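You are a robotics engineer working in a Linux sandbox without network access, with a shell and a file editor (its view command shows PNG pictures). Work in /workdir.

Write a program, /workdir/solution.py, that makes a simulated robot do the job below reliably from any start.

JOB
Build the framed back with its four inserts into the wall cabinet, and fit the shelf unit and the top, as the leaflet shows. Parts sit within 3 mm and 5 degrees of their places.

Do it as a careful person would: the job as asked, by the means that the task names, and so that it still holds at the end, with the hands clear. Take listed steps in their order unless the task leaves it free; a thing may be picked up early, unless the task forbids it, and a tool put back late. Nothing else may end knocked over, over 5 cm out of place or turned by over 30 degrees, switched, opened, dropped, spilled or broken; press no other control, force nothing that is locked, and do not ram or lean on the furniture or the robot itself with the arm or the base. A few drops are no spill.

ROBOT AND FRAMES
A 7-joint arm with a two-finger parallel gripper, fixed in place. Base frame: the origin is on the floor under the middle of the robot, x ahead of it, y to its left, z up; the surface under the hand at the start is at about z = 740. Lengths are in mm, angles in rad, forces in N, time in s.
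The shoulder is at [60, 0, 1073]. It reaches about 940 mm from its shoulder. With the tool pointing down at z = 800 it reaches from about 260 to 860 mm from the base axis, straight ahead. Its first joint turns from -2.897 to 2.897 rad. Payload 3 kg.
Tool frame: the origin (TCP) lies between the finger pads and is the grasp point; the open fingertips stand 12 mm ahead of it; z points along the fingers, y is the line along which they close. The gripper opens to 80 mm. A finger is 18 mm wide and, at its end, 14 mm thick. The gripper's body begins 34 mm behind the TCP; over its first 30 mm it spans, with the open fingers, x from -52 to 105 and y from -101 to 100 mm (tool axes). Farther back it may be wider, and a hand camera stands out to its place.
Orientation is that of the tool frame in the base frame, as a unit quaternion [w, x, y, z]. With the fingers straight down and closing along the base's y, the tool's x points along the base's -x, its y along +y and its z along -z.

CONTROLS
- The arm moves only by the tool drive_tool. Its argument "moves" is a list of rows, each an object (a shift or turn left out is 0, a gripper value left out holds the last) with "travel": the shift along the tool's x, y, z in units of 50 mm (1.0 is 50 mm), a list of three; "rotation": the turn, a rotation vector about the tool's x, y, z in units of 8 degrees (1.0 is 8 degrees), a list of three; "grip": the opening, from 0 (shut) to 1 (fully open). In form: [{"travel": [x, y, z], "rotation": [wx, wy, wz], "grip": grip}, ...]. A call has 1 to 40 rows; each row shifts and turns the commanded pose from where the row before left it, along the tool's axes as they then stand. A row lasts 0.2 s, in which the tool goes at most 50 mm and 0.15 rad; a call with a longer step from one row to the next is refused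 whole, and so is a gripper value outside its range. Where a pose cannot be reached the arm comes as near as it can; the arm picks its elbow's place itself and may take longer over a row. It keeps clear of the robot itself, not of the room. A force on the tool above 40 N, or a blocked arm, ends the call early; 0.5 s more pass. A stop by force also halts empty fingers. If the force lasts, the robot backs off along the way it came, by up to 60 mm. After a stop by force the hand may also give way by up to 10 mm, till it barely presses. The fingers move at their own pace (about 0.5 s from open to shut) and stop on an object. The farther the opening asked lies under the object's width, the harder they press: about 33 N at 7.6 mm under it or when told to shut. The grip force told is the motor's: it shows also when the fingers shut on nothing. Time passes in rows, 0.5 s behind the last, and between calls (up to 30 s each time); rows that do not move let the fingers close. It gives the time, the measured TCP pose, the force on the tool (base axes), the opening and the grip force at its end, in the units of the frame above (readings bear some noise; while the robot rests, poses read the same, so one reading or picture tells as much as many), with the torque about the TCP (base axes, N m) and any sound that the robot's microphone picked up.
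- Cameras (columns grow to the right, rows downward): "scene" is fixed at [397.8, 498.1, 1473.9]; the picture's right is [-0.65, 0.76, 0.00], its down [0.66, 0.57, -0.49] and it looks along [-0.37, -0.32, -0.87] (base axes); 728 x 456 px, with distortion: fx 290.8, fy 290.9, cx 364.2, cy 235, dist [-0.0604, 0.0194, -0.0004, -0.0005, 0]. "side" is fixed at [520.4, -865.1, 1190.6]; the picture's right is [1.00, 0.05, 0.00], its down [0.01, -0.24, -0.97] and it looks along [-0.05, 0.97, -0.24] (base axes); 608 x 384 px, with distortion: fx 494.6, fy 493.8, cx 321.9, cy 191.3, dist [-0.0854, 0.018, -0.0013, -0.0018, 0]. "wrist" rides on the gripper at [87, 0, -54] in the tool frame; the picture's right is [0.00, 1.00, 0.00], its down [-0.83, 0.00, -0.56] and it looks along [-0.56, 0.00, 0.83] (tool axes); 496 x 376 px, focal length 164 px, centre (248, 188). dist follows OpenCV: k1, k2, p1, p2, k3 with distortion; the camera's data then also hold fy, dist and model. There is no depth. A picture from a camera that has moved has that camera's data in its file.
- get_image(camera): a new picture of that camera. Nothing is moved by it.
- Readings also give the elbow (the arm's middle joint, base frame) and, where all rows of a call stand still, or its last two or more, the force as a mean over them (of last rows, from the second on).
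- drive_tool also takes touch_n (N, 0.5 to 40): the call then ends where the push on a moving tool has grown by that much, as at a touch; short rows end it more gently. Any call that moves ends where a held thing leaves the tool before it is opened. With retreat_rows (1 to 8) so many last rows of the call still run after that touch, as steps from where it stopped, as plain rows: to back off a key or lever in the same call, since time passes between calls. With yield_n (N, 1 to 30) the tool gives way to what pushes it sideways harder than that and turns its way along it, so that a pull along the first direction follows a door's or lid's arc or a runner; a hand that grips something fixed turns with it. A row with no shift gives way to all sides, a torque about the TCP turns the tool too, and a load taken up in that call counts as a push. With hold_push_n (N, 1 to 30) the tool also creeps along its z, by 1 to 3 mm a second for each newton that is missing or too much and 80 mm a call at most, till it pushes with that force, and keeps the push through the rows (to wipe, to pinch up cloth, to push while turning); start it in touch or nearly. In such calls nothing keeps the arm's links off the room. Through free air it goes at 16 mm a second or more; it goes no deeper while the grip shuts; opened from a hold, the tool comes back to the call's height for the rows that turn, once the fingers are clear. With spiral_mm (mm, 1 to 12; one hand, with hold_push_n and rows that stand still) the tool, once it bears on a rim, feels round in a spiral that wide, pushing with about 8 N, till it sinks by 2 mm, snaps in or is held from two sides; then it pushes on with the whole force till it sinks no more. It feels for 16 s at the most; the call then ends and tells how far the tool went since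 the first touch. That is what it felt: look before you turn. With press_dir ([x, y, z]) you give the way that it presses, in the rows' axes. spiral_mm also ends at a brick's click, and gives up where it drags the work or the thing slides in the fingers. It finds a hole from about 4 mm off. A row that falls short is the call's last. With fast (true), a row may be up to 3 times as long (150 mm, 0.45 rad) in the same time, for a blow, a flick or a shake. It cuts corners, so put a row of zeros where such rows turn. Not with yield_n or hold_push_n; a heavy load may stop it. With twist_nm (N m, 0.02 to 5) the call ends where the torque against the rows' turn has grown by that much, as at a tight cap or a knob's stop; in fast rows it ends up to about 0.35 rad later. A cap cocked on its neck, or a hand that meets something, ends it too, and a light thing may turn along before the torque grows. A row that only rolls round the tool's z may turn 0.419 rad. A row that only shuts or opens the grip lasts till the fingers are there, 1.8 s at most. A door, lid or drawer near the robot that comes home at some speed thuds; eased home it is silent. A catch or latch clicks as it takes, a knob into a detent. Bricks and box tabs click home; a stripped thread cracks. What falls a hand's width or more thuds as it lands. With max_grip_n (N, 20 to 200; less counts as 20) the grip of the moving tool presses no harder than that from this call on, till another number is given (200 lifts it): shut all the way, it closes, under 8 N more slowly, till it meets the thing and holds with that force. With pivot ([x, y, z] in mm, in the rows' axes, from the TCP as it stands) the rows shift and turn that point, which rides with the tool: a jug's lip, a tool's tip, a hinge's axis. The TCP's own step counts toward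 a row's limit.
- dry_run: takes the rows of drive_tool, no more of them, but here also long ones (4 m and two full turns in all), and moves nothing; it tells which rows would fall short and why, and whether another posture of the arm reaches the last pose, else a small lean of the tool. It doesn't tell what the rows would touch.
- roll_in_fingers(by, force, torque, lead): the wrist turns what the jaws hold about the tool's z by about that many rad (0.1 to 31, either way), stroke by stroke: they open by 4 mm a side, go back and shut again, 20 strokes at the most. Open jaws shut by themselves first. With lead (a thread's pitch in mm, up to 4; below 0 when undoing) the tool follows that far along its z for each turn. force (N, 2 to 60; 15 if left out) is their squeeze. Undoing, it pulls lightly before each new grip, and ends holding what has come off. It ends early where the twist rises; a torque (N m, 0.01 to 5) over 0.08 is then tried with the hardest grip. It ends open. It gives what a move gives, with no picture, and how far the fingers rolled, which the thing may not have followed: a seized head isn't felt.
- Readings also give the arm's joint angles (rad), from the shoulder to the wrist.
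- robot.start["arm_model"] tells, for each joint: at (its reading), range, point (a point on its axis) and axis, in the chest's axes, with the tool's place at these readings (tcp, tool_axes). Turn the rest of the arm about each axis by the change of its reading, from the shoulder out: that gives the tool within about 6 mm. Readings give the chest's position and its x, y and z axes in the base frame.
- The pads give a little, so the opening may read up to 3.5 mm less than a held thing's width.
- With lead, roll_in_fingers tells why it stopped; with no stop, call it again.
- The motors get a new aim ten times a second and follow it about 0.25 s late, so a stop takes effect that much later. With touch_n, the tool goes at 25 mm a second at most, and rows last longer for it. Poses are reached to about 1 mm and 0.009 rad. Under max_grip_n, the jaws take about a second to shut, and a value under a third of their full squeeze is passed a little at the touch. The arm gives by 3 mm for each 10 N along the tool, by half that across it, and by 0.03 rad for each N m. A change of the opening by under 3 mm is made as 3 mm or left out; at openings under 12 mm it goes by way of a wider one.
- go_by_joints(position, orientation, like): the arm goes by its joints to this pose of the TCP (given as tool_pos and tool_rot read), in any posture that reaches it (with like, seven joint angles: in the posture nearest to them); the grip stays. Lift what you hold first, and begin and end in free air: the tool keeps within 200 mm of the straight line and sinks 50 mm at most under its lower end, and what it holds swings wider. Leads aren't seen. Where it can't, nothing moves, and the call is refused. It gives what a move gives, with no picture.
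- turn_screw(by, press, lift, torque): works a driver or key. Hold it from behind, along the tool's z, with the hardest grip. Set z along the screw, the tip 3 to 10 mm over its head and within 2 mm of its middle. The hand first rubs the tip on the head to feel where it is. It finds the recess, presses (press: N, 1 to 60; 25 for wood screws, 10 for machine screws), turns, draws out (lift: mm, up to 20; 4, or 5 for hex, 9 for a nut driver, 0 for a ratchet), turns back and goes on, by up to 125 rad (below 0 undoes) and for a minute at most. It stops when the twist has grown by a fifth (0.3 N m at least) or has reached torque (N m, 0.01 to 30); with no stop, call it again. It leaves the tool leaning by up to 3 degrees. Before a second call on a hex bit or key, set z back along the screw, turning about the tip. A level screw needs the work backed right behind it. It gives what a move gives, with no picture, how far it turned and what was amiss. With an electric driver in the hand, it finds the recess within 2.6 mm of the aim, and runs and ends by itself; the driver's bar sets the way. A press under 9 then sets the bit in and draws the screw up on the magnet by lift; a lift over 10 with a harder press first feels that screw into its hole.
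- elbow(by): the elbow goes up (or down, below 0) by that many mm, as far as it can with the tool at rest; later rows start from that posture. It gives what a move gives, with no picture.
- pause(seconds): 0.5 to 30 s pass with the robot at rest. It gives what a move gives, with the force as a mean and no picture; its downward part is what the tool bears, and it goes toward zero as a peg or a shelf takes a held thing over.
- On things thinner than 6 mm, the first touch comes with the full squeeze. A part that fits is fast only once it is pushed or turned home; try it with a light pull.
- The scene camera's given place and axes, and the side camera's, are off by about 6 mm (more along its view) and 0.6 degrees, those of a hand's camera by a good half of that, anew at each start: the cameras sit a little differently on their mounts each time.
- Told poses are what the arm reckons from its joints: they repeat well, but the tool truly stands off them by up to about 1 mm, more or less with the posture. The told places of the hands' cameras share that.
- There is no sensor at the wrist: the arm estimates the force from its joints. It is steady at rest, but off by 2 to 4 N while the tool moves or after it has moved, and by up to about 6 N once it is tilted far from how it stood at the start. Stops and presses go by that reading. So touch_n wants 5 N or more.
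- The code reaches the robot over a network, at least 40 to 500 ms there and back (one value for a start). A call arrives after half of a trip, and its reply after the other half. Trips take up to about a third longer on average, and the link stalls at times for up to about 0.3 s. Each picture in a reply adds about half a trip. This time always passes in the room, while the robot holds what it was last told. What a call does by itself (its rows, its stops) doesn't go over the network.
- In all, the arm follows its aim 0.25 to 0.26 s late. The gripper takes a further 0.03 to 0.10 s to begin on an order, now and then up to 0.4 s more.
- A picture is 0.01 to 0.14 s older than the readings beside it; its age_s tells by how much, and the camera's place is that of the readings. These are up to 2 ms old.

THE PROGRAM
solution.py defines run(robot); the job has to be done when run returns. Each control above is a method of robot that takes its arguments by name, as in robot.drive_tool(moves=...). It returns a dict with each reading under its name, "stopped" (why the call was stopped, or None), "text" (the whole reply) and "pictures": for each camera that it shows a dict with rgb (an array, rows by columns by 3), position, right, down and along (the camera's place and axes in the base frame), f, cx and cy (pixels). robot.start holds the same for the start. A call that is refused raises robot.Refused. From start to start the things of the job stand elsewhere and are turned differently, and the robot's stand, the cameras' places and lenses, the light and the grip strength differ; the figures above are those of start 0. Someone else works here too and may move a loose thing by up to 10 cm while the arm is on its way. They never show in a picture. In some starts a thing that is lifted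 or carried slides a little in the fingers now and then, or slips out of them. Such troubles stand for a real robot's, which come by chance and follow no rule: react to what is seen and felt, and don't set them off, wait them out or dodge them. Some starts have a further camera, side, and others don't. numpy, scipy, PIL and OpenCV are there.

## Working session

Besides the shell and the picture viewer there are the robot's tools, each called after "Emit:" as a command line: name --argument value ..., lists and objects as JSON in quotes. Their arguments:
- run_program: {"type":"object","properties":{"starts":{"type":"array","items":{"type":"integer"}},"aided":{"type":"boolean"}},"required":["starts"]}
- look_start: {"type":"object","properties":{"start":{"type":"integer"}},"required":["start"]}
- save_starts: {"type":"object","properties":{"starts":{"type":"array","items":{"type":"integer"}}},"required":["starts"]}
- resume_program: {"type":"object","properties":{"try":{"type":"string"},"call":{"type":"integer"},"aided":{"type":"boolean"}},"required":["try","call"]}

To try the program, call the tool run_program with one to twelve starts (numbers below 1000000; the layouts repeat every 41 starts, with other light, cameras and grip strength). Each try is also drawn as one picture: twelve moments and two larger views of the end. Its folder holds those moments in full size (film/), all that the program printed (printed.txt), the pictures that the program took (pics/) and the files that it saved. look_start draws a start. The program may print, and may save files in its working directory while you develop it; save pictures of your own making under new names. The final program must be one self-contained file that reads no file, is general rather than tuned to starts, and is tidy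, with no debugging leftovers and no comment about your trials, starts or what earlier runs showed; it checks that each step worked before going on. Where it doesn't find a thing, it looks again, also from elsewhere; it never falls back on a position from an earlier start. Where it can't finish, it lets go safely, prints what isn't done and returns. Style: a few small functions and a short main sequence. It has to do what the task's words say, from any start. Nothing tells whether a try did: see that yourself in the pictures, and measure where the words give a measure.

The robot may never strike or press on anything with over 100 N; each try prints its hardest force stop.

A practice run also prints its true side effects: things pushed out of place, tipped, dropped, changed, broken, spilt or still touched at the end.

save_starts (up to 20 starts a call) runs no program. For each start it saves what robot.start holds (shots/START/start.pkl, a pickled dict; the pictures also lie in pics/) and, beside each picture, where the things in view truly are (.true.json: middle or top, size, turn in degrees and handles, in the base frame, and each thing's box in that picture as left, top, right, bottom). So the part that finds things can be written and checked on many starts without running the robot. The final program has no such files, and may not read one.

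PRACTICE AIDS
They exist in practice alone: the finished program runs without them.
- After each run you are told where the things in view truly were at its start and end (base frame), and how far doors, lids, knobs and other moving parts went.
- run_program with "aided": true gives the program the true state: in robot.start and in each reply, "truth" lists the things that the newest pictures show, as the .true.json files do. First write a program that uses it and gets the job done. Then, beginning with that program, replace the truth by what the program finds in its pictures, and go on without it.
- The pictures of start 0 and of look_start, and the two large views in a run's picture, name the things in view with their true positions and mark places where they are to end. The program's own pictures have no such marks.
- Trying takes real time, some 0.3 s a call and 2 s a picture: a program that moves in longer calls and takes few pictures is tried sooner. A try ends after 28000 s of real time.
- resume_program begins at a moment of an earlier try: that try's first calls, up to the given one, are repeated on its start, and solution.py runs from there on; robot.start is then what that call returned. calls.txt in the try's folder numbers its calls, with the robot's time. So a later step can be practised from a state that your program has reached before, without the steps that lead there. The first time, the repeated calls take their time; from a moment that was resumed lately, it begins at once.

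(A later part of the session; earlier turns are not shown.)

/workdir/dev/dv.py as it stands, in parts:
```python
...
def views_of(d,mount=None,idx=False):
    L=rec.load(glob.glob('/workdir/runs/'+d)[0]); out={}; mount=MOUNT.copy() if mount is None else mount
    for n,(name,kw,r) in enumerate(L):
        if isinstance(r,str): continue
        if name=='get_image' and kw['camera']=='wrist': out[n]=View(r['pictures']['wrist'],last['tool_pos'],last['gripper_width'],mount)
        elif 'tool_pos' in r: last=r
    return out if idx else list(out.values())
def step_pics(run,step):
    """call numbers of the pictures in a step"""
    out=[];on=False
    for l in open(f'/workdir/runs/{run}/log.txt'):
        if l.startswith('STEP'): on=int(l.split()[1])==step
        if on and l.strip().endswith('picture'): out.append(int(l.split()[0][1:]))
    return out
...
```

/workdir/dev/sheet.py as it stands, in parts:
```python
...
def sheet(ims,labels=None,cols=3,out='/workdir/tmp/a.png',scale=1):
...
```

```bash
cd /workdir && cat src/g_placing.py src/h_main.py
```

```text
# ---------------------------------------------------------------- fitting in

BACK = -46                          # the middle plane of the framed back, in the carcass's frame
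FRAME = [(BOTTOM_RAIL, [pose(0, BACK, 7)]),
         (STILE, [pose(-132, BACK, 26, rz=180), pose(132, BACK, 26)])]
FILLING = [(MUNTIN, [pose(0, BACK, 26)]),
           (INSERT, [pose(-65.5, BACK, 31), pose(65.5, BACK, 31)]),
           (MID_RAIL, [pose(0, BACK, 95)]),
           (SHELF, [pose(67, 6.2, 10)]),
           (MUNTIN, [pose(0, BACK, 112)]),
           (INSERT, [pose(-65.5, BACK, 117), pose(65.5, BACK, 117)]),
           (TOP_RAIL, [pose(0, BACK, 181)]),
           (TOP, [pose(0, 0, 205)])]
NUDGES = (0, 0), (0, -0.9), (0, 0.7), (1, -0.4), (-1, -0.4), (0, -1.7), (2.5, 0), (-2.5, 0)


def refit(thing, view, scene, tight, loose, frame=None):
    """Fit a thing that has probably stayed put; the loose fit counts only where it is clearly a better one."""
    moved, others = Thing(thing.shape, thing.pose), without(thing, scene)
    before = thing.pose
    score, moved_score = fit(thing, [view], others, tight, frame), fit(moved, [view], others, loose, frame)
    F = pose(*thing.middle) if frame is None else frame
    print("   fit %s %.2f" % (thing.name, score), offset(F, thing.pose @ inv(before) @ F), "%.2f" % moved_score, offset(F, moved.pose @ inv(before) @ F))
    if moved_score > score + 0.04:
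        thing.pose = moved.pose
    return max(score, moved_score)


def track_load(load, view, scene):
    """Bring the load's place in the hand up to date."""
    pads = load.pose @ pose(*inv(load.place)[:3, 3])
    if load.shape in FLAT:
        before = load.place
        score = fit(load, [view], scene, (0.01, 0.5, 0.01, 0.3, 0.01, 0.3), pads)
        print("   held %.2f" % score, offset(before, load.place))
    elif load.shape in RAILS:
        refit(load, view, scene, (0.01, 0.5, 0.2, 0.3, 0.1, 0.3), (0.01, 0.5, 5, 0.3, 2.5, 0.3), pads)
    else:
        refit(load, view, scene, (0.7, 0.7, 0.7, 0.7, 0.7, 0.3), (1.5, 1.5, 5, 3, 3, 0.5), pads)


def observe(arm, scene, *earlier, slide=0, pivot=0):
    """Take a picture and bring the load and the carcass up to date; a flat load may have slid or pivoted by so much."""
    view = arm.look()
    if arm.load:
        if pivot and arm.load.shape in FLAT:
            arm.load.place = slipped(arm.load, [*earlier, view], scene, slide, pivot)
        track_load(arm.load, view, scene)
    screens = scene + [arm.load] * bool(arm.load)
    view.as_expected = (not in_sight(scene[0], view, screens)
                        or refit(scene[0], view, screens, (0.6, 0.6, 0.4, 0.01, 0.01, 0.15), (3, 3, 0.6, 0.01, 0.01, 1)) > 0.45)
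    return view


def misplaced(place, seat, carcass):
    """How far a pose is off a seat, in the carcass's axes."""
    origin = carcass.pose @ pose(*seat[:3, 3])
    return offset(origin, place @ inv(carcass.pose @ seat) @ origin)


def at(z, x=0, y=0, rx=0, ry=0, rz=0):
    """A point on the way in, as an offset from the seat in the carcass's axes."""
    return np.array([x, y, z, rx, ry, rz], float)


def gate(height, to, x=0, y=0):
    """A leg past a narrow place at a height, with two halts before it for the arm to settle."""
    return [at(z, x, y) for z in (height + 7, height + 4, to)]


def legs(shape, seat):
    """The way into a seat, as lists of points; the first leg only leads to the start."""
    out, stiles = np.sign(seat[0, 3]), 181 - seat[2, 3]
    if shape in (BOTTOM_RAIL, TOP_RAIL):    # in from behind, one end first
        return [[at(15, -2, -22, rz=3)], [at(15, -2, -10, rz=3), at(15, 1.5, -10, rz=3), at(15, 1.5, -4), at(15, 0.5, 0.5)],
                [at(14), at(2 + 4 * (shape is TOP_RAIL))], [at(-3)]]
    if shape is STILE:                      # into the groove, then along it to the mortise
        return [[at(26, -3 * out)], gate(11, 7, -3 * out), [at(7, out), at(-3, out / 2)]]
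    if shape is MID_RAIL:
        return [[at(106, -2.5, -4.7, -30, 3)], [at(55)], gate(11, -3)]
    if shape is INSERT and stiles > 100:    # into the stile's groove, then outward past the muntin's tenon
        return [[at(167, -2 * out)], gate(150, 145, -2 * out), [at(90, out)] + gate(75, 70, out), [at(59, out)], gate(6, -3)]
    if shape is INSERT:
        return [[at(92, out / 2)], gate(75, 70, out / 2), [at(59, out / 2)], gate(6, -3)]
    if shape is SHELF:
        return [[at(24, -4)], gate(4, -3)]
    return [[at(26)], gate(11 if shape is MUNTIN else 8, -3)]


def waypoint(carcass, seat, point):
    """A part's pose at a point of its way in. The back can tip backward, so its parts keep a little to the front."""
    origin = pose(*seat[:3, 3])
    return carcass.pose @ origin @ pose(*point + at(0, y=0.15 * (seat[1, 3] == BACK))) @ inv(origin) @ seat


def height_left(load, seat, carcass):
    """How far the highest point of the load's lower side is above its seat."""
    corners = list(itertools.product(*np.c_[load.shape.low, load.shape.high][:2], [0]))
    return apply(inv(carcass.pose @ seat) @ load.pose, corners)[:, 2].max()


def jiggle(arm, carcass):
    """Work the load to and fro under a light push."""
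    shifts = [(0, 0), (0, -1.4), (1.8, -0.5), (0, 1), (-1.8, -0.5), (0, -1.4), (0, 0.8), (0, 0)]
    arm.slide(*[pose(*carcass.pose[:3, :3] @ (x, y, -2)) @ arm.aim for x, y in shifts], step=1.5)


def follow(arm, leg, nudge, seat, carcass):
    """Take the load along a leg of its way in, up to where it meets something; returns whether it felt resistance."""
    for point in leg:
        for attempt in range(2):
            stopped = steer(arm, waypoint(carcass, seat, point + nudge), touch_n=8)
            off = misplaced(arm.load.pose, seat, carcass)
            print("   at", point + nudge, off, "STOP" if stopped else "")
            if not stopped or off[2] < point[2] + 2:
                break
            if off[2] < 1.3 or off[2] > 13 or attempt:
                return True
            jiggle(arm, carcass)
    return off[2] > point[2] + 0.7


def thread(arm, seat, scene):
    """Work the middle rail between the stiles: one end first, and leaning so that its tenons' corners find the grooves."""
    carcass = scene[0]
    for y in (0, -1.2, 0.8, -2.4):
        for z, x, tilt in ((106, -2.5, 3), (90.3, -2.5, 3), (90.3, 1.3, 3), (84.3, 1.3, 0), (75, 0.3, 0)):
            steer(arm, waypoint(carcass, seat, at(z, x, y - 4.7, -30, tilt)), touch_n=6)
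        landed = misplaced(arm.load.pose, seat, carcass)[2]
        for point in (at(-0.3, 0, -3.2, -30), at(-1.5, 0, -2, -30), at(-6.5, 0, 0.6), at(-8.5, 0, 0.2)):
            steer(arm, waypoint(carcass, seat, point + at(landed, 0, y)), touch_n=12)
        observe(arm, scene)
        print("   thread %.1f" % landed, misplaced(arm.load.pose, seat, carcass), "left %.1f" % height_left(arm.load, seat, carcass))
        if height_left(arm.load, seat, carcass) < 76.5:
            return True
        print("   RETRY")
        arm.slide(raised(arm.aim, 25), step=8)
    return False


def approach(arm, seat, start, scene):
    """Bring the load to the start of its way in, measuring it and the carcass as it comes down.

    The top would hide the carcass, so it comes down before it.
    """
    carcass, height = scene[0], max(40, 240 - seat[2, 3] - start[2])
    for _ in range(3):
        joints = descent(waypoint(carcass, seat, start) @ inv(arm.load.place), height + 20, arm, scene)
        aside = solve(pose(*130 * carcass.pose[:3, 1]) @ link_poses(joints)[-1], joints)
        travel(arm, aside if arm.load.shape is TOP and aside is not None else joints, scene)
        view = arm.look()
        arm.slide(raised(arm.aim, -20))
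        view = observe(arm, scene, view, slide=26, pivot=12)
        if view.as_expected:
            arm.lag[:] = 0
            arm.slide(*[waypoint(carcass, seat, start + at(z)) @ inv(arm.load.place) for z in (height, 0)], step=25, touch_n=10)
            return observe(arm, scene, view, slide=10, pivot=5)
        find_again(arm, carcass, scene)
    raise Trouble("the carcass is not seen from above")


def insert(arm, seat, scene):
    """Take the load into its seat; where it is held up, back off and try a little to the side. Returns whether it is in."""
    way, carcass = legs(arm.load.shape, seat), scene[0]
    approach(arm, seat, way[0][0], scene)
    if arm.load.shape is MID_RAIL and not thread(arm, seat, scene):
        return False
    for leg in way[1:]:
        goal = leg[-1][2]
        for nudge in NUDGES:
            resisted = follow(arm, leg, at(0, *nudge), seat, carcass)
            observe(arm, scene, slide=0.5, pivot=7 * (resisted and arm.load.shape is INSERT and goal > 0))
            left = height_left(arm.load, seat, carcass)
            print("   end", misplaced(arm.load.pose, seat, carcass), "left %.1f" % left)
            if left < max(0, goal) + 2.3:
                break
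            print("   RETRY")
            arm.slide(raised(arm.aim, 8))
            ahead = [point for point in leg if point[2] < left]
            leg = gate(left, 0, *ahead[0][:2])[:2] + ahead
        else:
            return False
    return True


def inspect(arm, part, scene):
    """Look at the cabinet from before or behind, from up to four places; returns whether a part is seen in its seat."""
    carcass, choices = scene[0], []
    for heading, pitch in itertools.product((-90, -60, -120, 90, 60, 120)[:3 if part.shape is SHELF else 6], (-30, -10)):
        tool = carcass.pose @ pose(part.place[0, 3] / 2, BACK, 270, rz=heading) @ pose(x=-90, ry=pitch) @ DOWN
        cost, joints = reach(tool, 0, arm.opening, scene)
        if joints is not None:
            choices.append((cost + (pitch + 30) / 5 + abs(abs(heading) - 90) / 15 + abs(joints - arm.joints).max(), joints))
    for _, joints in sorted(choices, key=lambda choice: choice[0])[:4]:
        with contextlib.suppress(Unreachable):
            travel(arm, joints, scene)
            view, known = arm.look(), carcass.pose
            fit(carcass, [view], scene, (3, 3, 1, 0.01, 0.01, 0.7))
            twin = Thing(part.shape, part.pose)
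            score = fit(twin, [view], without(part, scene), (0.6, 0.6, 0.6, 0.3, 0.3, 0.2))
            print("   seen %.2f" % score, misplaced(twin.pose, part.place, carcass), offset(known, carcass.pose))
            miss, carcass.pose = norm(twin.middle - part.middle), known
            if score > (0.2 if part.shape is INSERT else 0.4) and miss < 3:
                return True
    return False


def recover(arm, scene):
    """Find the part that has slipped out of the fingers."""
    part, arm.load = arm.load, None
    print("! dropped", part.name, "at", part.middle, "home", arm.home.middle)
    part.place, part.carrier = arm.home.place, arm.home.carrier
    scene.append(part)
    arm.slide(raised(arm.pose, 60))
    find_again(arm, part, scene)


def install(arm, shape, seats, scene):
    """Put a part of a shape into one of the seats; if it does not go in, put it back and take it anew."""
    for _ in range(3):
        try:
            seat = fetch(arm, shape, seats, scene)
            part = arm.load
            if insert(arm, seat, scene):
                release(arm, scene, scene[0], seat)
                if inspect(arm, part, scene):
                    return
                raise Trouble(f"the {part.name} is not seen in its place")
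            print("! put back")
            put_back(arm, scene)
        except Dropped:
            recover(arm, scene)
    raise Trouble(f"the {NAMES[shape]} does not go in")


# ---------------------------------------------------------------- the job

def vacant(seats, scene):
    return [seat for seat in seats if all(norm((t.place - seat)[:3, 3]) > 1 for t in riders(scene[0], scene))]


def make_room(arm, steps, scene):
    """Shift in good time the parts that the hand could not get at later."""
    later = list(scene)
    for shape, seat in ((shape, seat) for shape, seats in steps for seat in seats):
        part, hold = choose_part(shape, [seat], later)
        later.remove(part)
        if not hold and not part.carrier and (plan := choose_shift(part, [seat], without(part, scene), later)):
            shift(arm, part, plan, scene)
        later.append(Thing(shape, seat, scene[0]))


def build(arm, steps, scene):
    for shape, seats in steps:
        while free := vacant(seats, scene):
            install(arm, shape, free, scene)


def give_up(arm, scene, trouble):
    """Put down what the hand holds, lift the hand clear and tell what is left to do."""
    with contextlib.suppress(Trouble, arm.robot.Refused):
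        if arm.load:
            put_back(arm, scene)
        arm.slide(raised(arm.pose, 60), step=15)
    left = [NAMES[shape] for shape, seats in FRAME + FILLING for _ in (vacant(seats, scene) if scene else seats)]
    print(f"Not done, as {trouble}. Still to fit: {', '.join(left) or 'nothing'}.")


def run(robot):
    arm, scene = Arm(robot), []
    try:
        survey(arm, scene)
        build(arm, FRAME, scene)
        make_room(arm, FILLING, scene)
        build(arm, FILLING, scene)
    except (Trouble, robot.Refused) as trouble:
        give_up(arm, scene, trouble)
```

```bash
cd /workdir && ls runs | tail -30; ls runs/028_start54; cat dev/rec.py dev/wrapper.py dev/dv.py; cat dev/brief.sh dev/show.sh; cat dev/t42.py; grep -l "dropped" runs/*/printed.txt
```

```text
022_start3
023_start45
023_start60
023_start71
024_start112
024_start43
024_start46
024_start50
024_start59
024_start86
025_start127
025_start153
025_start48
025_start68
025_start69
025_start74
026_start69
027_start69
028_start110
028_start115
028_start194
028_start52
028_start54
028_start55
028_start64
028_start65
028_start70
028_start72
028_start77
028_start91
calls.pkl
calls.txt
film
film.png
log.txt
pics
printed.txt
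solution.py
state107.pkl
state138.pkl
state28.pkl
state70.pkl
"""Dev wrapper: records every call and reply."""
import os; os.environ['OMP_NUM_THREADS']='1'
import sys,pickle,time,traceback,numpy as np
np.set_printoptions(suppress=True,precision=2,linewidth=170)
class Rec:
    def __init__(s,robot):
        s.robot=robot; s.start=robot.start; s.Refused=robot.Refused; s.f=open('calls.pkl','wb'); s.n=0; s.t0=time.time(); s.wait=0
        pickle.dump(('start',{},dict(robot.start)),s.f)
    def __getattr__(s,name):
        def call(**kw):
            t=time.time(); s.n+=1
            try: r=getattr(s.robot,name)(**kw)
            except s.Refused as e:
                pickle.dump((name,kw,str(e)),s.f); print(f'  #{s.n} {name} REFUSED',e); raise
            s.wait+=time.time()-t
            pickle.dump((name,kw,dict(r)),s.f); s.f.flush()
            if name not in('get_image','pause'):
                print(f"""  #{s.n} {name[:5]} t={r.get('clock')} p={r.get('tool_pos')} F={r.get("wrist_force")} T={r.get("torque")} w={r.get('gripper_width')} {(r.get('stopped') or '')[:60]}""")
            elif name=='get_image': print(f'  #{s.n} picture')
            return r
        return call
def wrap(fn,robot):
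    out=sys.stdout; sys.stdout=open('log.txt','w',buffering=1); r=Rec(robot)
    try: fn(r)
    except Exception: traceback.print_exc(file=sys.stdout); print(traceback.format_exc()[-300:],file=out)
    print('real %.0f s, waiting %.0f s, %d calls'%(time.time()-r.t0,r.wait,r.n))
    sys.stdout=out
    print(''.join(l for l in open('log.txt') if l.startswith(('!','real','Not done')))[-600:])
def load(d):
    L=[]
    with open(d+'/calls.pkl','rb') as f:
        while True:
            try: L.append(pickle.load(f))
            except EOFError: return L
def save(robot,arm,scene,**extra):
    """state for resume_program, by call number"""
    idx=lambda c: None if c is None else 'arm' if c is arm else scene.index(c)
    one=lambda t: t and (t.name,t.place,idx(t.carrier))
    pickle.dump(dict(v=2,mount=arm.mount,aim=arm.aim,load=one(arm.load),home=one(arm.home),scene=[one(t) for t in scene],extra=extra),open(f'state{robot.n}.pkl','wb'))
    print('== state',robot.n)
def restore(arm,path):
    import sol
    SH={v:k for k,v in sol.NAMES.items()}
    S=pickle.load(open(path,'rb')); arm.mount[:]=S['mount']; arm.aim=S['aim']
    if 'v' not in S:
        scene=[sol.Thing(SH[n],T) for n,T,d in S['scene']]
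        for t,(n,T,d) in zip(scene,S['scene']):
            if d.get('seat') is not None: t.carrier,t.place=scene[0],d['seat']
            elif t.shape in sol.FLAT:
                t.carrier=[r for r in scene if r.shape is (sol.INSERT_RACK if t.shape is sol.INSERT else sol.POST_RACK)][0]; t.pose=T
                t.place=min((p for s,p in sol.CONTENTS[t.carrier.shape]),key=lambda p:np.linalg.norm((p-t.place)[:3,3]))
        return scene,S['extra']
    scene=[sol.Thing(SH[n],T) for n,T,c in S['scene']]
    car=lambda c: None if c is None else arm if c=='arm' else scene[c]
    for t,(n,T,c) in zip(scene,S['scene']): t.carrier=car(c)
    arm.load,arm.home=[x and sol.Thing(SH[x[0]],x[1],car(x[2])) for x in (S['load'],S['home'])]
    return scene,S['extra']
import sys; sys.path.insert(0,'/workdir/dev')
import rec, sol
RESUME=None
def main(robot):
    install,survey,state=sol.install,sol.survey,[]
    def logged(arm,shape,seats,scene):
        rec.save(robot,arm,scene); print('STEP',len(sol.riders(scene[0],scene)),sol.NAMES[shape]); install(arm,shape,seats,scene)
    def begin(arm,scene):
        state[:]=arm,scene
        if RESUME: scene[:]=rec.restore(arm,RESUME)[0]
        else: survey(arm,scene)
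    sol.install,sol.survey=logged,begin
    try: sol.run(robot); rec.save(robot,*state); print('! end')
    finally: sol.install,sol.survey=install,survey
def run(robot): rec.wrap(main,robot)
import os; os.environ['OMP_NUM_THREADS']='1'; os.environ['OPENBLAS_NUM_THREADS']='1'
import sys; sys.path.insert(0,'/workdir/dev')
from sol import *
import sol, time, pickle, glob
from sheet import sheet, V
np.set_printoptions(suppress=True,precision=2,linewidth=170)
def pp(T): return np.r_[T[:3,3],Rotation.from_matrix(T[:3,:3]).as_euler('xyz',degrees=True)]
def draw(v,things,scene=None,z=2,box=None,col=(0,255,0)):
    im=cv2.resize(v.image.clip(0,255).astype('u1'),None,fx=z,fy=z,interpolation=cv2.INTER_CUBIC)
    for t in things:
        if t.pose is None: continue
        u=Edges(v,t,things if scene is None else scene,np.eye(4)).pixels
        for p in u: cv2.circle(im,(int((p[0]+.5)*z*16-8),int((p[1]+.5)*z*16-8)),8,col,-1,cv2.LINE_AA,4)
    return im[:310*z] if box is None else im[box[1]*z:box[3]*z,box[0]*z:box[2]*z]

import rec
def views_of(d,mount=None,idx=False):
    L=rec.load(glob.glob('/workdir/runs/'+d)[0]); out={}; mount=MOUNT.copy() if mount is None else mount
    for n,(name,kw,r) in enumerate(L):
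        if isinstance(r,str): continue
        if name=='get_image' and kw['camera']=='wrist': out[n]=View(r['pictures']['wrist'],last['tool_pos'],last['gripper_width'],mount)
        elif 'tool_pos' in r: last=r
    return out if idx else list(out.values())
def step_pics(run,step):
    """call numbers of the pictures in a step"""
    out=[];on=False
    for l in open(f'/workdir/runs/{run}/log.txt'):
        if l.startswith('STEP'): on=int(l.split()[1])==step
        if on and l.strip().endswith('picture'): out.append(int(l.split()[0][1:]))
    return out
class A_: 
    def __init__(s): s.mount=MOUNT.copy()
def state(run,n=None):
    fs=sorted(glob.glob(f'/workdir/runs/{run}/state*.pkl'),key=lambda f:int(f.split('state')[-1][:-4]))
    if n is not None: fs=[f for f in fs if int(f.split('state')[-1][:-4])<=n]
    a=A_(); sc,ex=rec.restore(a,fs[-1]); return a,sc
def pics(run,step,which=None):
    a,sc=state(run); vs=views_of(run,a.mount,True); ids=step_pics(run,step)
    return [vs[i] for i in (ids if which is None else [ids[k] for k in which])]
#!/bin/sh
# one line per step
for r in "$@"; do echo "== $r"; awk '
/^STEP/ {if(l)print l; l=$2" "$3}
/^   hold/ {match($0,/[0-9.]+ \[/); l=l" c"substr($0,RSTART,RLENGTH-2)}
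/^   shift/ {l=l" SHIFT "$2}
/RETRY/ {l=l" R"h}
/^   end/ {h=$NF}
/STOP/ {split($0,a,"["); split(a[3],b," "); if(b[3]+0>1.3) l=l" s"int(b[3])}
/^   slip/ {if($NF+0>=0.08) {x=$0; gsub(/ +/," ",x); l=l x}}
/^   travel/ {if($2<22) l=l" T"$2}
/^   seen/ {l=l" | "$2}
/^!|^Not done|Traceback|REFUSED/ {x=$0; gsub(/  +/," ",x); l=l" "x}
END {print l}' /workdir/runs/$r/log.txt; done
#!/bin/sh
cat /workdir/runs/$1/log.txt | grep -v '#.*w=[0-9.]* $' | grep -v '#.*picture' | sed 's/p=\[[^]]*\]//; s/ T=\[[^]]*\]//; s/  */ /g; s/the force on the tool changed.*/touch/'
from dv import *
ims=[]
for run,step,w in (('028_start54',2,(2,3)),('028_start64',5,(2,3)),('024_start46',None,(2,3))):
    if step is None: step=[int(l.split()[1]) for l in open(f'/workdir/runs/{run}/log.txt') if l.startswith('STEP')][-1]
    ids=step_pics(run,step); print(run,step,ids); vs=views_of(run,None,True)
    ims+=[cv2.resize(vs[i].image.clip(0,255).astype('u1'),None,fx=2,fy=2,interpolation=cv2.INTER_CUBIC)[:600] for i in ids[-6:-4]]
sheet(ims,None,2)
runs/024_start46/printed.txt
runs/025_start127/printed.txt
runs/028_start194/printed.txt
runs/028_start54/printed.txt
runs/028_start64/printed.txt
```

```bash
cd /workdir && for r in 024_start46 025_start127 028_start194 028_start54 028_start64; do echo "=== $r"; grep -n -B14 -A3 "! dropped" runs/$r/log.txt | cut -c1-220; done; python dev/t42.py 2>&1 | tail -3; cat dev/sheet.py
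```

```text
=== 024_start46
244-  #153 drive t=271.2 p=[384.0, 548.8, 1010.1] F=[0.2, 3.8, 2.7] T=[-0.18, 0.14, 0.27] w=17.3 
245-   travel 40 2 [0, 0]
246-  #154 go_by t=274.7 p=[91.6, 643.6, 978.5] F=[-1.3, 0.9, 2.1] T=[-0.08, -0.03, 0.04] w=17.3 
247-  #156 picture
248-   watch [('middle rail', 0.77), ('top rail', 0.91)]
249-   far fit 0.78 [-0.22 -0.24 -0.01 -0.    0.01 -0.33]
250-  #157 drive t=279.3 p=[92.3, 643.4, 928.5] F=[0.4, 0.2, 2.1] T=[-0.15, 0.04, 0.15] w=17.3 
251-  #159 picture
252-   near fit 0.69 [-0.02 -0.01 -0.04  0.02 -0.    0.  ]
253-  #160 drive t=283.5 p=[92.1, 643.2, 887.8] F=[-1.4, 0.4, 2.3] T=[-0.11, -0.28, 0.2] w=17.3 
254-  #161 drive t=284.7 p=[92.1, 643.2, 888.0] F=[-1.4, 0.6, 2.7] T=[-0.11, -0.3, 0.21] w=12.0 
255-   gripped 12.0 [ 0.18  0.23  0.23 -0.11  0.17  0.01]
256-  #162 drive t=286.6 p=[92.2, 642.9, 918.0] F=[-0.8, -1.4, 0.9] T=[0.08, -0.22, -0.11] w=12.0 
257-  #163 drive t=287.8 p=[92.1, 642.9, 978.5] F=[1.0, 1.0, 3.3] T=[-0.19, 0.07, 0.12] w=0.0 stopped in row 2: the held thing left the tool; the commande
258:! dropped stile at [ 83.53 651.42 918.75] home [ 83.77 651.97 828.25]
259-  #164 drive t=289.0 p=[91.8, 642.9, 1038.1] F=[-0.6, 0.8, 1.1] T=[-0.11, -0.05, 0.16] w=0.0 
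260-   travel 40 2 [0, 0]
261-  #165 go_by t=293.0 p=[83.6, 652.1, 1060.2] F=[0.2, -0.4, 1.9] T=[-0.06, 0.03, 0.03] w=0.0 
=== 025_start127
352-  #227 go_by t=426.9 p=[527.5, 270.3, 1199.9] F=[-0.2, 0.0, 0.7] T=[0.02, 0.11, 0.02] w=13.0 
353-  #228 go_by t=428.9 p=[612.6, 319.3, 938.6] F=[-0.8, 0.0, 0.5] T=[0.09, 0.06, 0.04] w=13.0 
354-  #229 drive t=432.0 p=[612.6, 319.7, 879.1] F=[-0.1, 0.1, -0.7] T=[-0.01, 0.07, 0.03] w=13.0 
355-  #231 picture
356-   watch [('carcass', 0.87), ('shelf unit', 0.85)]
357-   far fit 0.78 [-0.2   0.75 -0.27  0.06  0.04  0.11]
358-  #232 drive t=436.2 p=[612.0, 320.2, 828.9] F=[-0.5, 0.9, 0.0] T=[-0.12, -0.01, 0.12] w=13.0 
359-  #234 picture
360-   near fit 0.70 [-0.   -0.11 -0.03  0.03  0.04 -0.01]
361-  #235 drive t=440.0 p=[612.4, 319.9, 788.6] F=[-1.3, 0.4, -0.5] T=[0.13, -0.04, 0.14] w=13.0 
362-  #236 drive t=441.1 p=[612.4, 319.9, 788.6] F=[-1.1, 0.6, 0.1] T=[0.16, -0.02, 0.12] w=4.3 
363-   gripped 4.3 [ 0.16 -0.48 -0.12  0.09 -0.18  0.03]
364-  #237 drive t=442.9 p=[612.1, 320.7, 818.6] F=[0.8, 0.2, -0.7] T=[-0.06, 0.21, 0.05] w=4.3 
365-  #238 drive t=444.2 p=[611.8, 320.6, 878.5] F=[0.0, 0.7, 0.5] T=[-0.11, 0.08, 0.05] w=0.0 stopped in row 2: the held thing left the tool; the commande
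366:! dropped insert at [622.51 309.84 866.92] home [623.46 309.5  777.01]
367-  #239 drive t=445.3 p=[612.0, 320.2, 938.9] F=[-0.5, 0.7, -0.7] T=[-0.02, 0.05, 0.03] w=0.0 
368-   travel 40 2 [20, 0]
369-  #240 drive t=446.5 p=[612.0, 319.6, 958.5] F=[-0.8, 0.2, 0.0] T=[-0.03, 0.05, 0.01] w=0.0 
=== 028_start194
66-   watch [('carcass', 0.93), ('middle rail', 0.97), ('top rail', 0.97), ('bottom rail', 0.97)]
67-   far fit 0.97 [-0.17 -0.27 -0.06 -0.    0.   -0.04]
68-  #50 drive t=124.5 p=[295.2, 422.8, 805.8] F=[1.8, -0.4, 2.0] T=[0.01, 0.17, 0.07] w=16.7 
69-  #52 picture
70-   near fit 0.94 [-0.03  0.15 -0.45  0.   -0.05 -0.03]
71-  #53 drive t=128.7 p=[295.7, 423.2, 764.8] F=[1.6, -0.2, 2.2] T=[0.0, 0.21, 0.06] w=16.7 
72-  #54 drive t=129.9 p=[295.7, 423.2, 764.9] F=[1.7, -0.2, 2.2] T=[0.04, 0.13, -0.01] w=11.9 
73-   gripped 11.9 [ 0.78 -0.4   0.1  -0.13  0.19 -0.18]
74-  #55 drive t=131.9 p=[295.5, 422.7, 794.4] F=[2.5, -0.7, -2.0] T=[0.06, 0.45, -0.16] w=11.9 
75-  #56 drive t=133.0 p=[295.4, 423.3, 855.7] F=[2.1, 0.0, -1.1] T=[0.17, 0.36, -0.05] w=11.9 
76-   travel 37 3 [140, 0]
77-  #57 drive t=135.9 p=[295.9, 423.1, 995.6] F=[1.5, -0.4, -0.9] T=[0.07, 0.23, -0.11] w=11.9 
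78-  #58 go_by t=137.6 p=[296.0, 423.3, 1200.3] F=[1.2, -1.7, -0.4] T=[0.16, 0.28, -0.05] w=11.9 
79-  #59 go_by t=141.4 p=[449.4, 433.6, 1135.8] F=[1.3, 0.6, 0.7] T=[-0.08, 0.24, -0.04] w=0.0 the held thing left the tool; the commanded pose is now the 
80:! dropped bottom rail at [ 465.96  361.37 1125.04] home [349.64 474.22 755.16]
81-  #60 drive t=142.6 p=[447.2, 434.1, 1197.6] F=[1.0, -0.9, 1.5] T=[0.18, 0.11, -0.1] w=0.0 
82-   travel 40 2 [0, 0]
83-  #61 go_by t=146.6 p=[349.3, 474.8, 1060.4] F=[2.3, 0.4, 0.7] T=[0.11, 0.29, 0.1] w=0.0 
=== 028_start54
163-  #108 drive t=184.4 p=[446.5, 325.5, 1010.3] F=[-0.5, 0.8, -0.1] T=[-0.21, -0.07, -0.2] w=17.1 
164-   travel 40 2 [0, 0]
165-  #109 go_by t=186.8 p=[340.6, 608.9, 978.6] F=[1.1, -0.6, 1.1] T=[-0.02, 0.01, -0.01] w=17.1 
166-  #111 picture
167-   watch [('top rail', 0.98)]
168-   far fit 0.92 [-0.87  0.32 -0.19 -0.29  0.03 -0.18]
169-  #112 drive t=190.7 p=[340.8, 607.4, 928.8] F=[-0.5, 0.0, 1.2] T=[-0.27, -0.05, -0.06] w=17.1 
170-  #114 picture
171-   near fit 0.88 [-0.07 -0.1  -0.14 -0.11  0.03 -0.01]
172-  #115 drive t=194.4 p=[340.8, 607.5, 889.0] F=[0.0, 0.0, -0.1] T=[-0.12, -0.05, 0.08] w=17.1 
173-  #116 drive t=195.4 p=[340.8, 607.4, 888.7] F=[-0.1, 0.1, -1.1] T=[-0.11, -0.04, 0.1] w=12.0 
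174-   gripped 12.0 [ 0.31 -0.18 -0.16 -0.28 -0.1  -0.07]
175-  #117 drive t=197.2 p=[340.3, 607.5, 918.7] F=[-0.5, 0.1, -2.0] T=[-0.1, -0.14, -0.27] w=12.0 
176-  #118 drive t=198.4 p=[339.8, 607.3, 978.8] F=[-2.3, -1.0, -0.8] T=[-0.1, -0.25, -0.19] w=0.0 stopped in row 2: the held thing left the tool; the commande
177:! dropped stile at [331.2  616.21 918.71] home [332.12 616.32 828.63]
178-  #119 drive t=199.5 p=[339.9, 607.2, 1039.7] F=[-1.1, -0.3, 0.3] T=[-0.12, -0.03, -0.06] w=0.0 
179-   travel 40 2 [0, 0]
180-  #120 go_by t=203.9 p=[326.7, 603.8, 1059.6] F=[-1.0, 1.7, -0.1] T=[-0.36, -0.13, 0.06] w=0.0 
=== 028_start64
403-  #271 go_by t=463.2 p=[598.8, 122.8, 878.7] F=[0.3, -2.2, 2.8] T=[0.24, 0.05, 0.15] w=13.3 
404-  #273 picture
405-   watch [('carcass', 0.65), ('shelf unit', 0.77), ('top', 0.86)]
406-   far fit 0.86 [-0.13 -0.15 -0.05 -0.06 -0.02  0.01]
407-  #274 drive t=467.3 p=[598.4, 122.6, 828.6] F=[0.1, 0.1, 2.7] T=[-0.08, 0.01, 0.1] w=13.3 
408-  #276 picture
409-   near fit 0.83 [ 0.11 -0.14 -0.12 -0.09 -0.01 -0.02]
410-  #277 drive t=471.1 p=[598.1, 122.8, 789.3] F=[-0.9, -1.8, 1.3] T=[0.07, -0.13, 0.16] w=13.3 
411-  #278 drive t=472.1 p=[598.1, 122.8, 789.3] F=[-0.6, -1.8, 1.2] T=[0.06, -0.13, 0.17] w=4.4 
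412-   gripped 4.4 [-0.63  0.03 -0.9  -0.02  0.31  0.08]
413-  #279 drive t=474.0 p=[598.0, 122.6, 818.5] F=[0.2, -1.8, 0.8] T=[0.13, -0.05, 0.04] w=4.4 
414-  #280 drive t=475.0 p=[598.6, 122.3, 878.5] F=[-0.2, -0.5, 0.6] T=[0.0, -0.1, 0.07] w=4.4 
415-   travel 30 3 [0, 0]
416-  #281 go_by t=476.0 p=[598.4, 122.2, 878.9] F=[-0.4, -0.7, 0.0] T=[0.04, -0.14, 0.08] w=0.0 the held thing left the tool; the commanded pose is now the 
417:! dropped insert at [588.26 132.42 866.53] home [587.97 133.02 776.93]
418-  #282 drive t=477.0 p=[598.1, 121.9, 938.8] F=[0.9, -0.4, 1.1] T=[-0.02, 0.08, 0.16] w=0.0 
419-   travel 40 2 [0, 0]
420-  #283 go_by t=482.3 p=[587.9, 133.4, 1060.5] F=[-0.3, -0.5, 1.4] T=[0.09, -0.06, 0.07] w=0.0 
028_start54 2 [111, 114, 122, 125, 128, 131, 134, 137]
028_start64 5 [273, 276, 285, 288, 291, 294, 297, 300]
024_start46 2 [156, 159, 167, 170, 173, 176, 179, 182]
import sys,pickle,numpy as np
from PIL import Image,ImageDraw
def sheet(ims,labels=None,cols=3,out='/workdir/tmp/a.png',scale=1):
    ims=[Image.fromarray(i) if isinstance(i,np.ndarray) else i for i in ims]
    if scale!=1: ims=[i.resize((int(i.width*scale),int(i.height*scale)),Image.BICUBIC) for i in ims]
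    W=max(i.width for i in ims);H=max(i.height for i in ims)
    o=Image.new('RGB',(W*min(cols,len(ims)),H*((len(ims)+cols-1)//cols)))
    for k,i in enumerate(ims):
        o.paste(i,(k%cols*W,k//cols*H))
        if labels: ImageDraw.Draw(o).text((k%cols*W+3,k//cols*H+3),str(labels[k]),fill=(255,255,0),font_size=16)
    o.save(out)
def V(run,i,st='*'):
    import glob
    return pickle.load(open(glob.glob(f'/workdir/runs/{run:03d}_start{st}/v{i:03d}.pkl')[0],'rb'))
if __name__=='__main__':
    run=int(sys.argv[1]); ids=[int(x) for x in sys.argv[4:]]
    sheet([V(run,i)['rgb'][:310] for i in ids],ids,int(sys.argv[2]),scale=float(sys.argv[3]))
```

View /workdir/tmp/a.png

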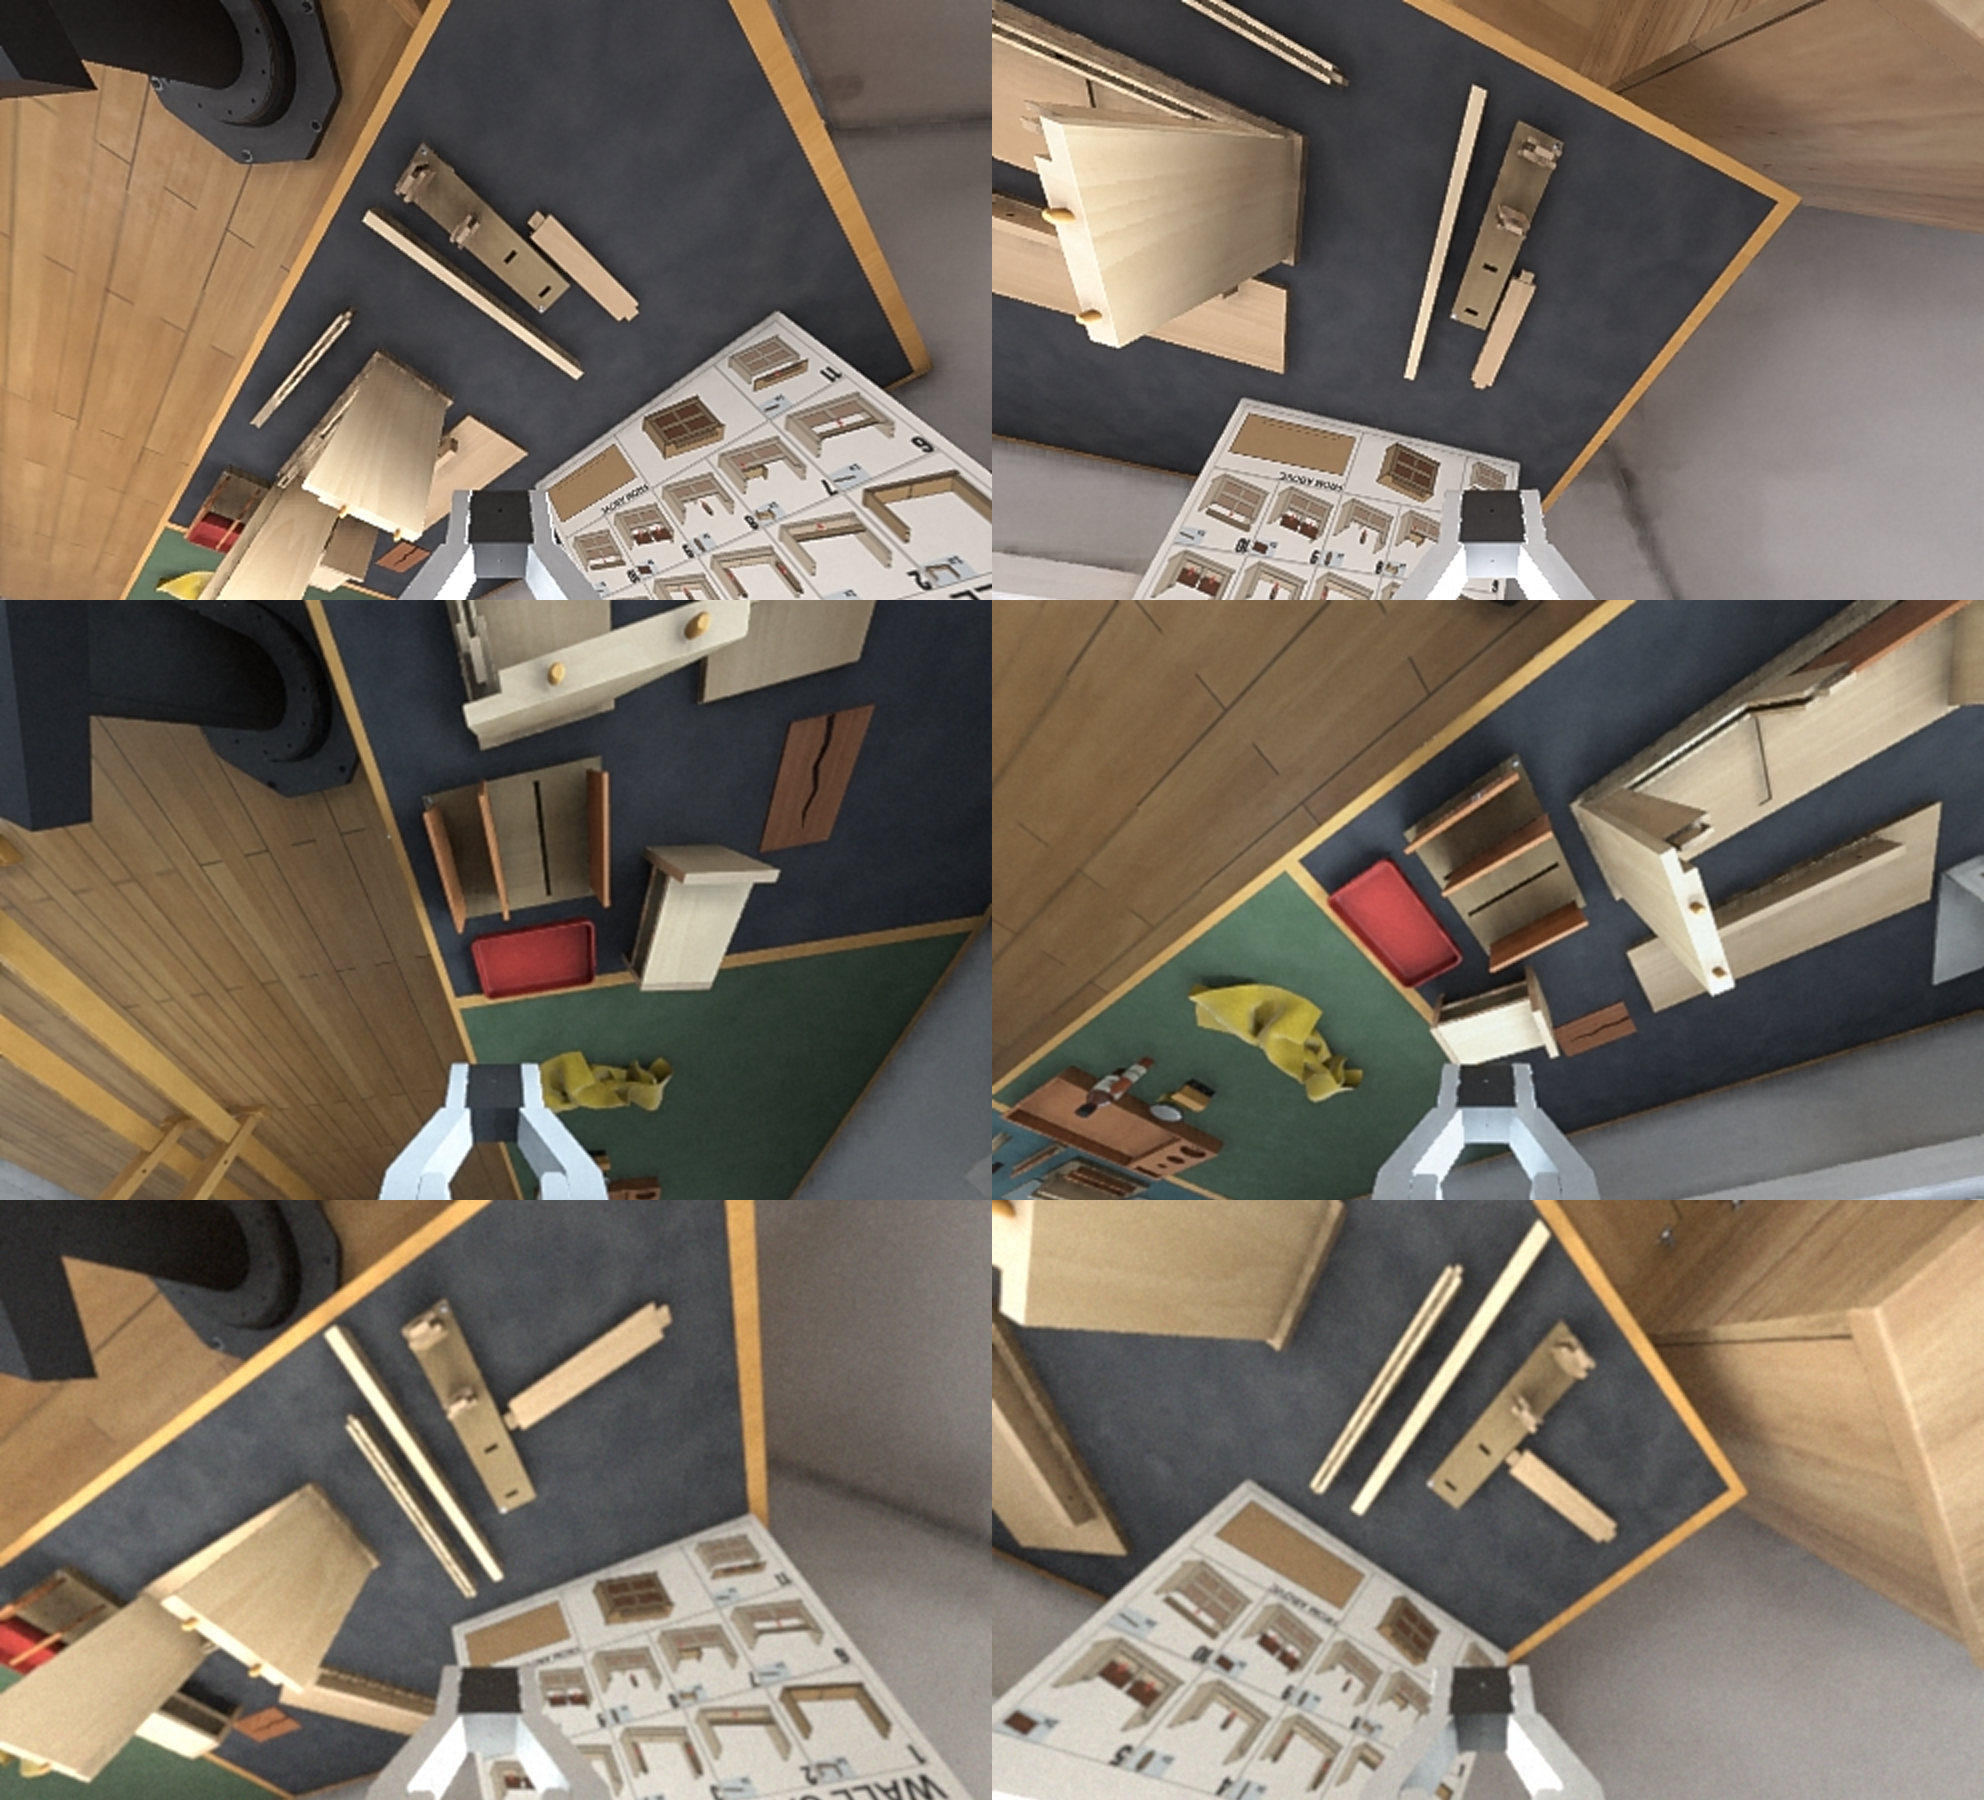

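```bash
cd /workdir && sed -n 80,135p runs/028_start194/log.txt | cut -c1-170; cd dev; cat > t43.py <<'E'
from dv import *
ims=[]
run='028_start194'
ids=step_pics(run,0); print(ids); vs=views_of(run,None,True)
ims+=[vs[i].image.clip(0,255).astype('u1')[:300] for i in ids[2:6]]
run='025_start127'
ids=step_pics(run,4); print(ids); vs=views_of(run,None,True)
ims+=[vs[i].image.clip(0,255).astype('u1')[:300] for i in ids[2:4]]
sheet(ims,None,3,scale=1.2)
E
python t43.py
```

```text
! dropped bottom rail at [ 465.96  361.37 1125.04] home [349.64 474.22 755.16]
  #60 drive t=142.6 p=[447.2, 434.1, 1197.6] F=[1.0, -0.9, 1.5] T=[0.18, 0.11, -0.1] w=0.0 
   travel 40 2 [0, 0]
  #61 go_by t=146.6 p=[349.3, 474.8, 1060.4] F=[2.3, 0.4, 0.7] T=[0.11, 0.29, 0.1] w=0.0 
  #63 picture
   travel 40 2 [0, 0]
  #64 go_by t=150.9 p=[349.4, 474.7, 1060.3] F=[2.6, -0.6, 1.5] T=[0.1, 0.32, 0.02] w=0.0 
  #66 picture
   travel 40 2 [0, 0]
  #67 go_by t=155.2 p=[349.8, 474.8, 1060.6] F=[1.4, -0.9, 0.7] T=[0.15, 0.25, 0.01] w=0.0 
  #69 picture
    bottom rail 0 0.73 1.18
    bottom rail 0 0.45 0.53
    bottom rail 0 0.44 0.4
! found again bottom rail [50.27 93.57 -0.17  0.01  0.13  4.17]
   shift bottom rail 7.2 [-75.   0. -22.   0.  12.   0.] [0. 0. 0. 0. 0. 0.] [-110. -160.    0.    0.    0.   90.] 130
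  #70 drive t=188.0 p=[349.7, 474.9, 1060.6] F=[1.5, -1.1, 0.7] T=[0.16, 0.27, 0.01] w=17.0 
   travel 35 2 [0, 60]
  #71 go_by t=191.2 p=[371.0, 633.1, 911.9] F=[2.3, -2.2, 1.4] T=[0.16, 0.29, -0.12] w=17.0 
  #72 drive t=194.3 p=[371.4, 633.0, 851.9] F=[2.0, -0.3, 3.0] T=[0.03, 0.25, 0.15] w=17.0 
  #74 picture
   watch [('carcass', 0.68), ('top', 0.71), ('middle rail', 0.97), ('top rail', 0.97), ('bottom rail', 0.75)]
   far fit 0.75 [-0.38 -0.17  0.    0.   -0.    0.03]
  #75 drive t=199.0 p=[371.4, 632.9, 802.0] F=[1.5, 0.1, 2.2] T=[0.09, 0.14, -0.07] w=17.0 
  #77 picture
   near fit 0.95 [ 0.08  0.1  -0.16  0.    0.02  0.01]
  #78 drive t=203.3 p=[371.4, 632.2, 762.0] F=[2.0, -0.1, 0.9] T=[0.09, 0.15, 0.11] w=17.0 
  #79 drive t=204.6 p=[371.5, 632.2, 762.1] F=[2.2, 0.0, 1.0] T=[0.07, 0.18, 0.09] w=11.9 
   gripped 11.9 [-0.14  0.09 -0.2  -0.   -0.09 -0.15]
  #80 drive t=207.9 p=[371.6, 632.5, 892.1] F=[2.7, -1.2, -1.6] T=[0.14, 0.34, -0.13] w=11.9 
  #81 drive t=218.3 p=[310.4, 438.5, 857.2] F=[2.3, -0.4, 1.7] T=[0.15, 0.4, -0.06] w=11.9 
  #82 drive t=223.2 p=[310.6, 438.5, 768.4] F=[1.8, 1.2, 4.1] T=[-0.21, 0.15, -0.02] w=11.9 stopped in row 16: the force on the tool changed by as much 
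  #83 drive t=224.3 p=[310.9, 438.3, 768.2] F=[2.1, -1.1, 1.6] T=[0.04, 0.23, -0.07] w=17.0 
  #84 drive t=225.8 p=[311.5, 437.0, 797.8] F=[2.9, -1.5, -0.3] T=[0.08, 0.35, -0.05] w=17.0 
  #85 drive t=226.9 p=[312.1, 437.4, 848.4] F=[1.9, -0.8, -0.2] T=[0.09, 0.35, -0.14] w=17.0 
   hold bottom rail 6.5 [  50.    0.  -25.   -0.   -0. -180.] [0. 0. 0. 0. 0. 0.]
  #86 drive t=228.6 p=[312.0, 437.5, 848.1] F=[1.8, -0.7, 0.1] T=[0.09, 0.34, -0.14] w=17.0 
   travel 30 3 [80, 80]
  #87 drive t=230.4 p=[314.4, 435.1, 928.2] F=[3.4, -0.9, -1.2] T=[0.07, 0.37, -0.27] w=17.0 
  #88 go_by t=232.3 p=[311.7, 437.3, 1200.0] F=[1.5, -0.8, -0.8] T=[0.12, 0.28, -0.3] w=17.0 
  #89 go_by t=237.1 p=[403.6, 355.0, 941.3] F=[0.6, -0.6, 1.6] T=[0.12, 0.15, -0.02] w=17.0 
  #90 drive t=241.1 p=[403.8, 354.8, 860.7] F=[2.5, -0.6, 3.0] T=[0.07, 0.28, 0.0] w=17.0 
  #92 picture
   watch [('carcass', 0.91), ('top', 0.79), ('bottom rail', 0.29)]
   far fit 0.29 [ 0.03  0.99  0.13  0.   -0.01 -1.34]
  #93 drive t=244.1 p=[403.8, 354.7, 861.0] F=[2.6, -0.6, 2.9] T=[0.08, 0.27, 0.0] w=17.0 
   travel 40 2 [80, 0]
  #94 drive t=245.7 p=[404.2, 354.3, 940.8] F=[1.3, 1.5, 0.1] T=[-0.22, 0.2, -0.04] w=17.0 
  #95 go_by t=247.3 p=[365.4, 388.0, 1060.3] F=[2.7, -1.3, -1.5] T=[0.1, 0.3, -0.1] w=17.0 
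  #97 picture
   travel 40 2 [0, 0]
  #98 go_by t=251.6 p=[365.6, 388.0, 1060.1] F=[2.8, -0.7, 1.4] T=[0.1, 0.4, 0.1] w=17.0 
  #100 picture
   travel 40 2 [0, 0]
  #101 go_by t=255.9 p=[366.0, 387.6, 1060.3] F=[1.9, -0.3, 1.4] T=[-0.03, 0.22, -0.18] w=17.0 
  #103 picture
[33, 36, 49, 52, 63, 66, 69, 74, 77, 92, 97, 100, 103, 106, 109, 112]
[231, 234, 243, 246, 249, 252, 255, 258]
```

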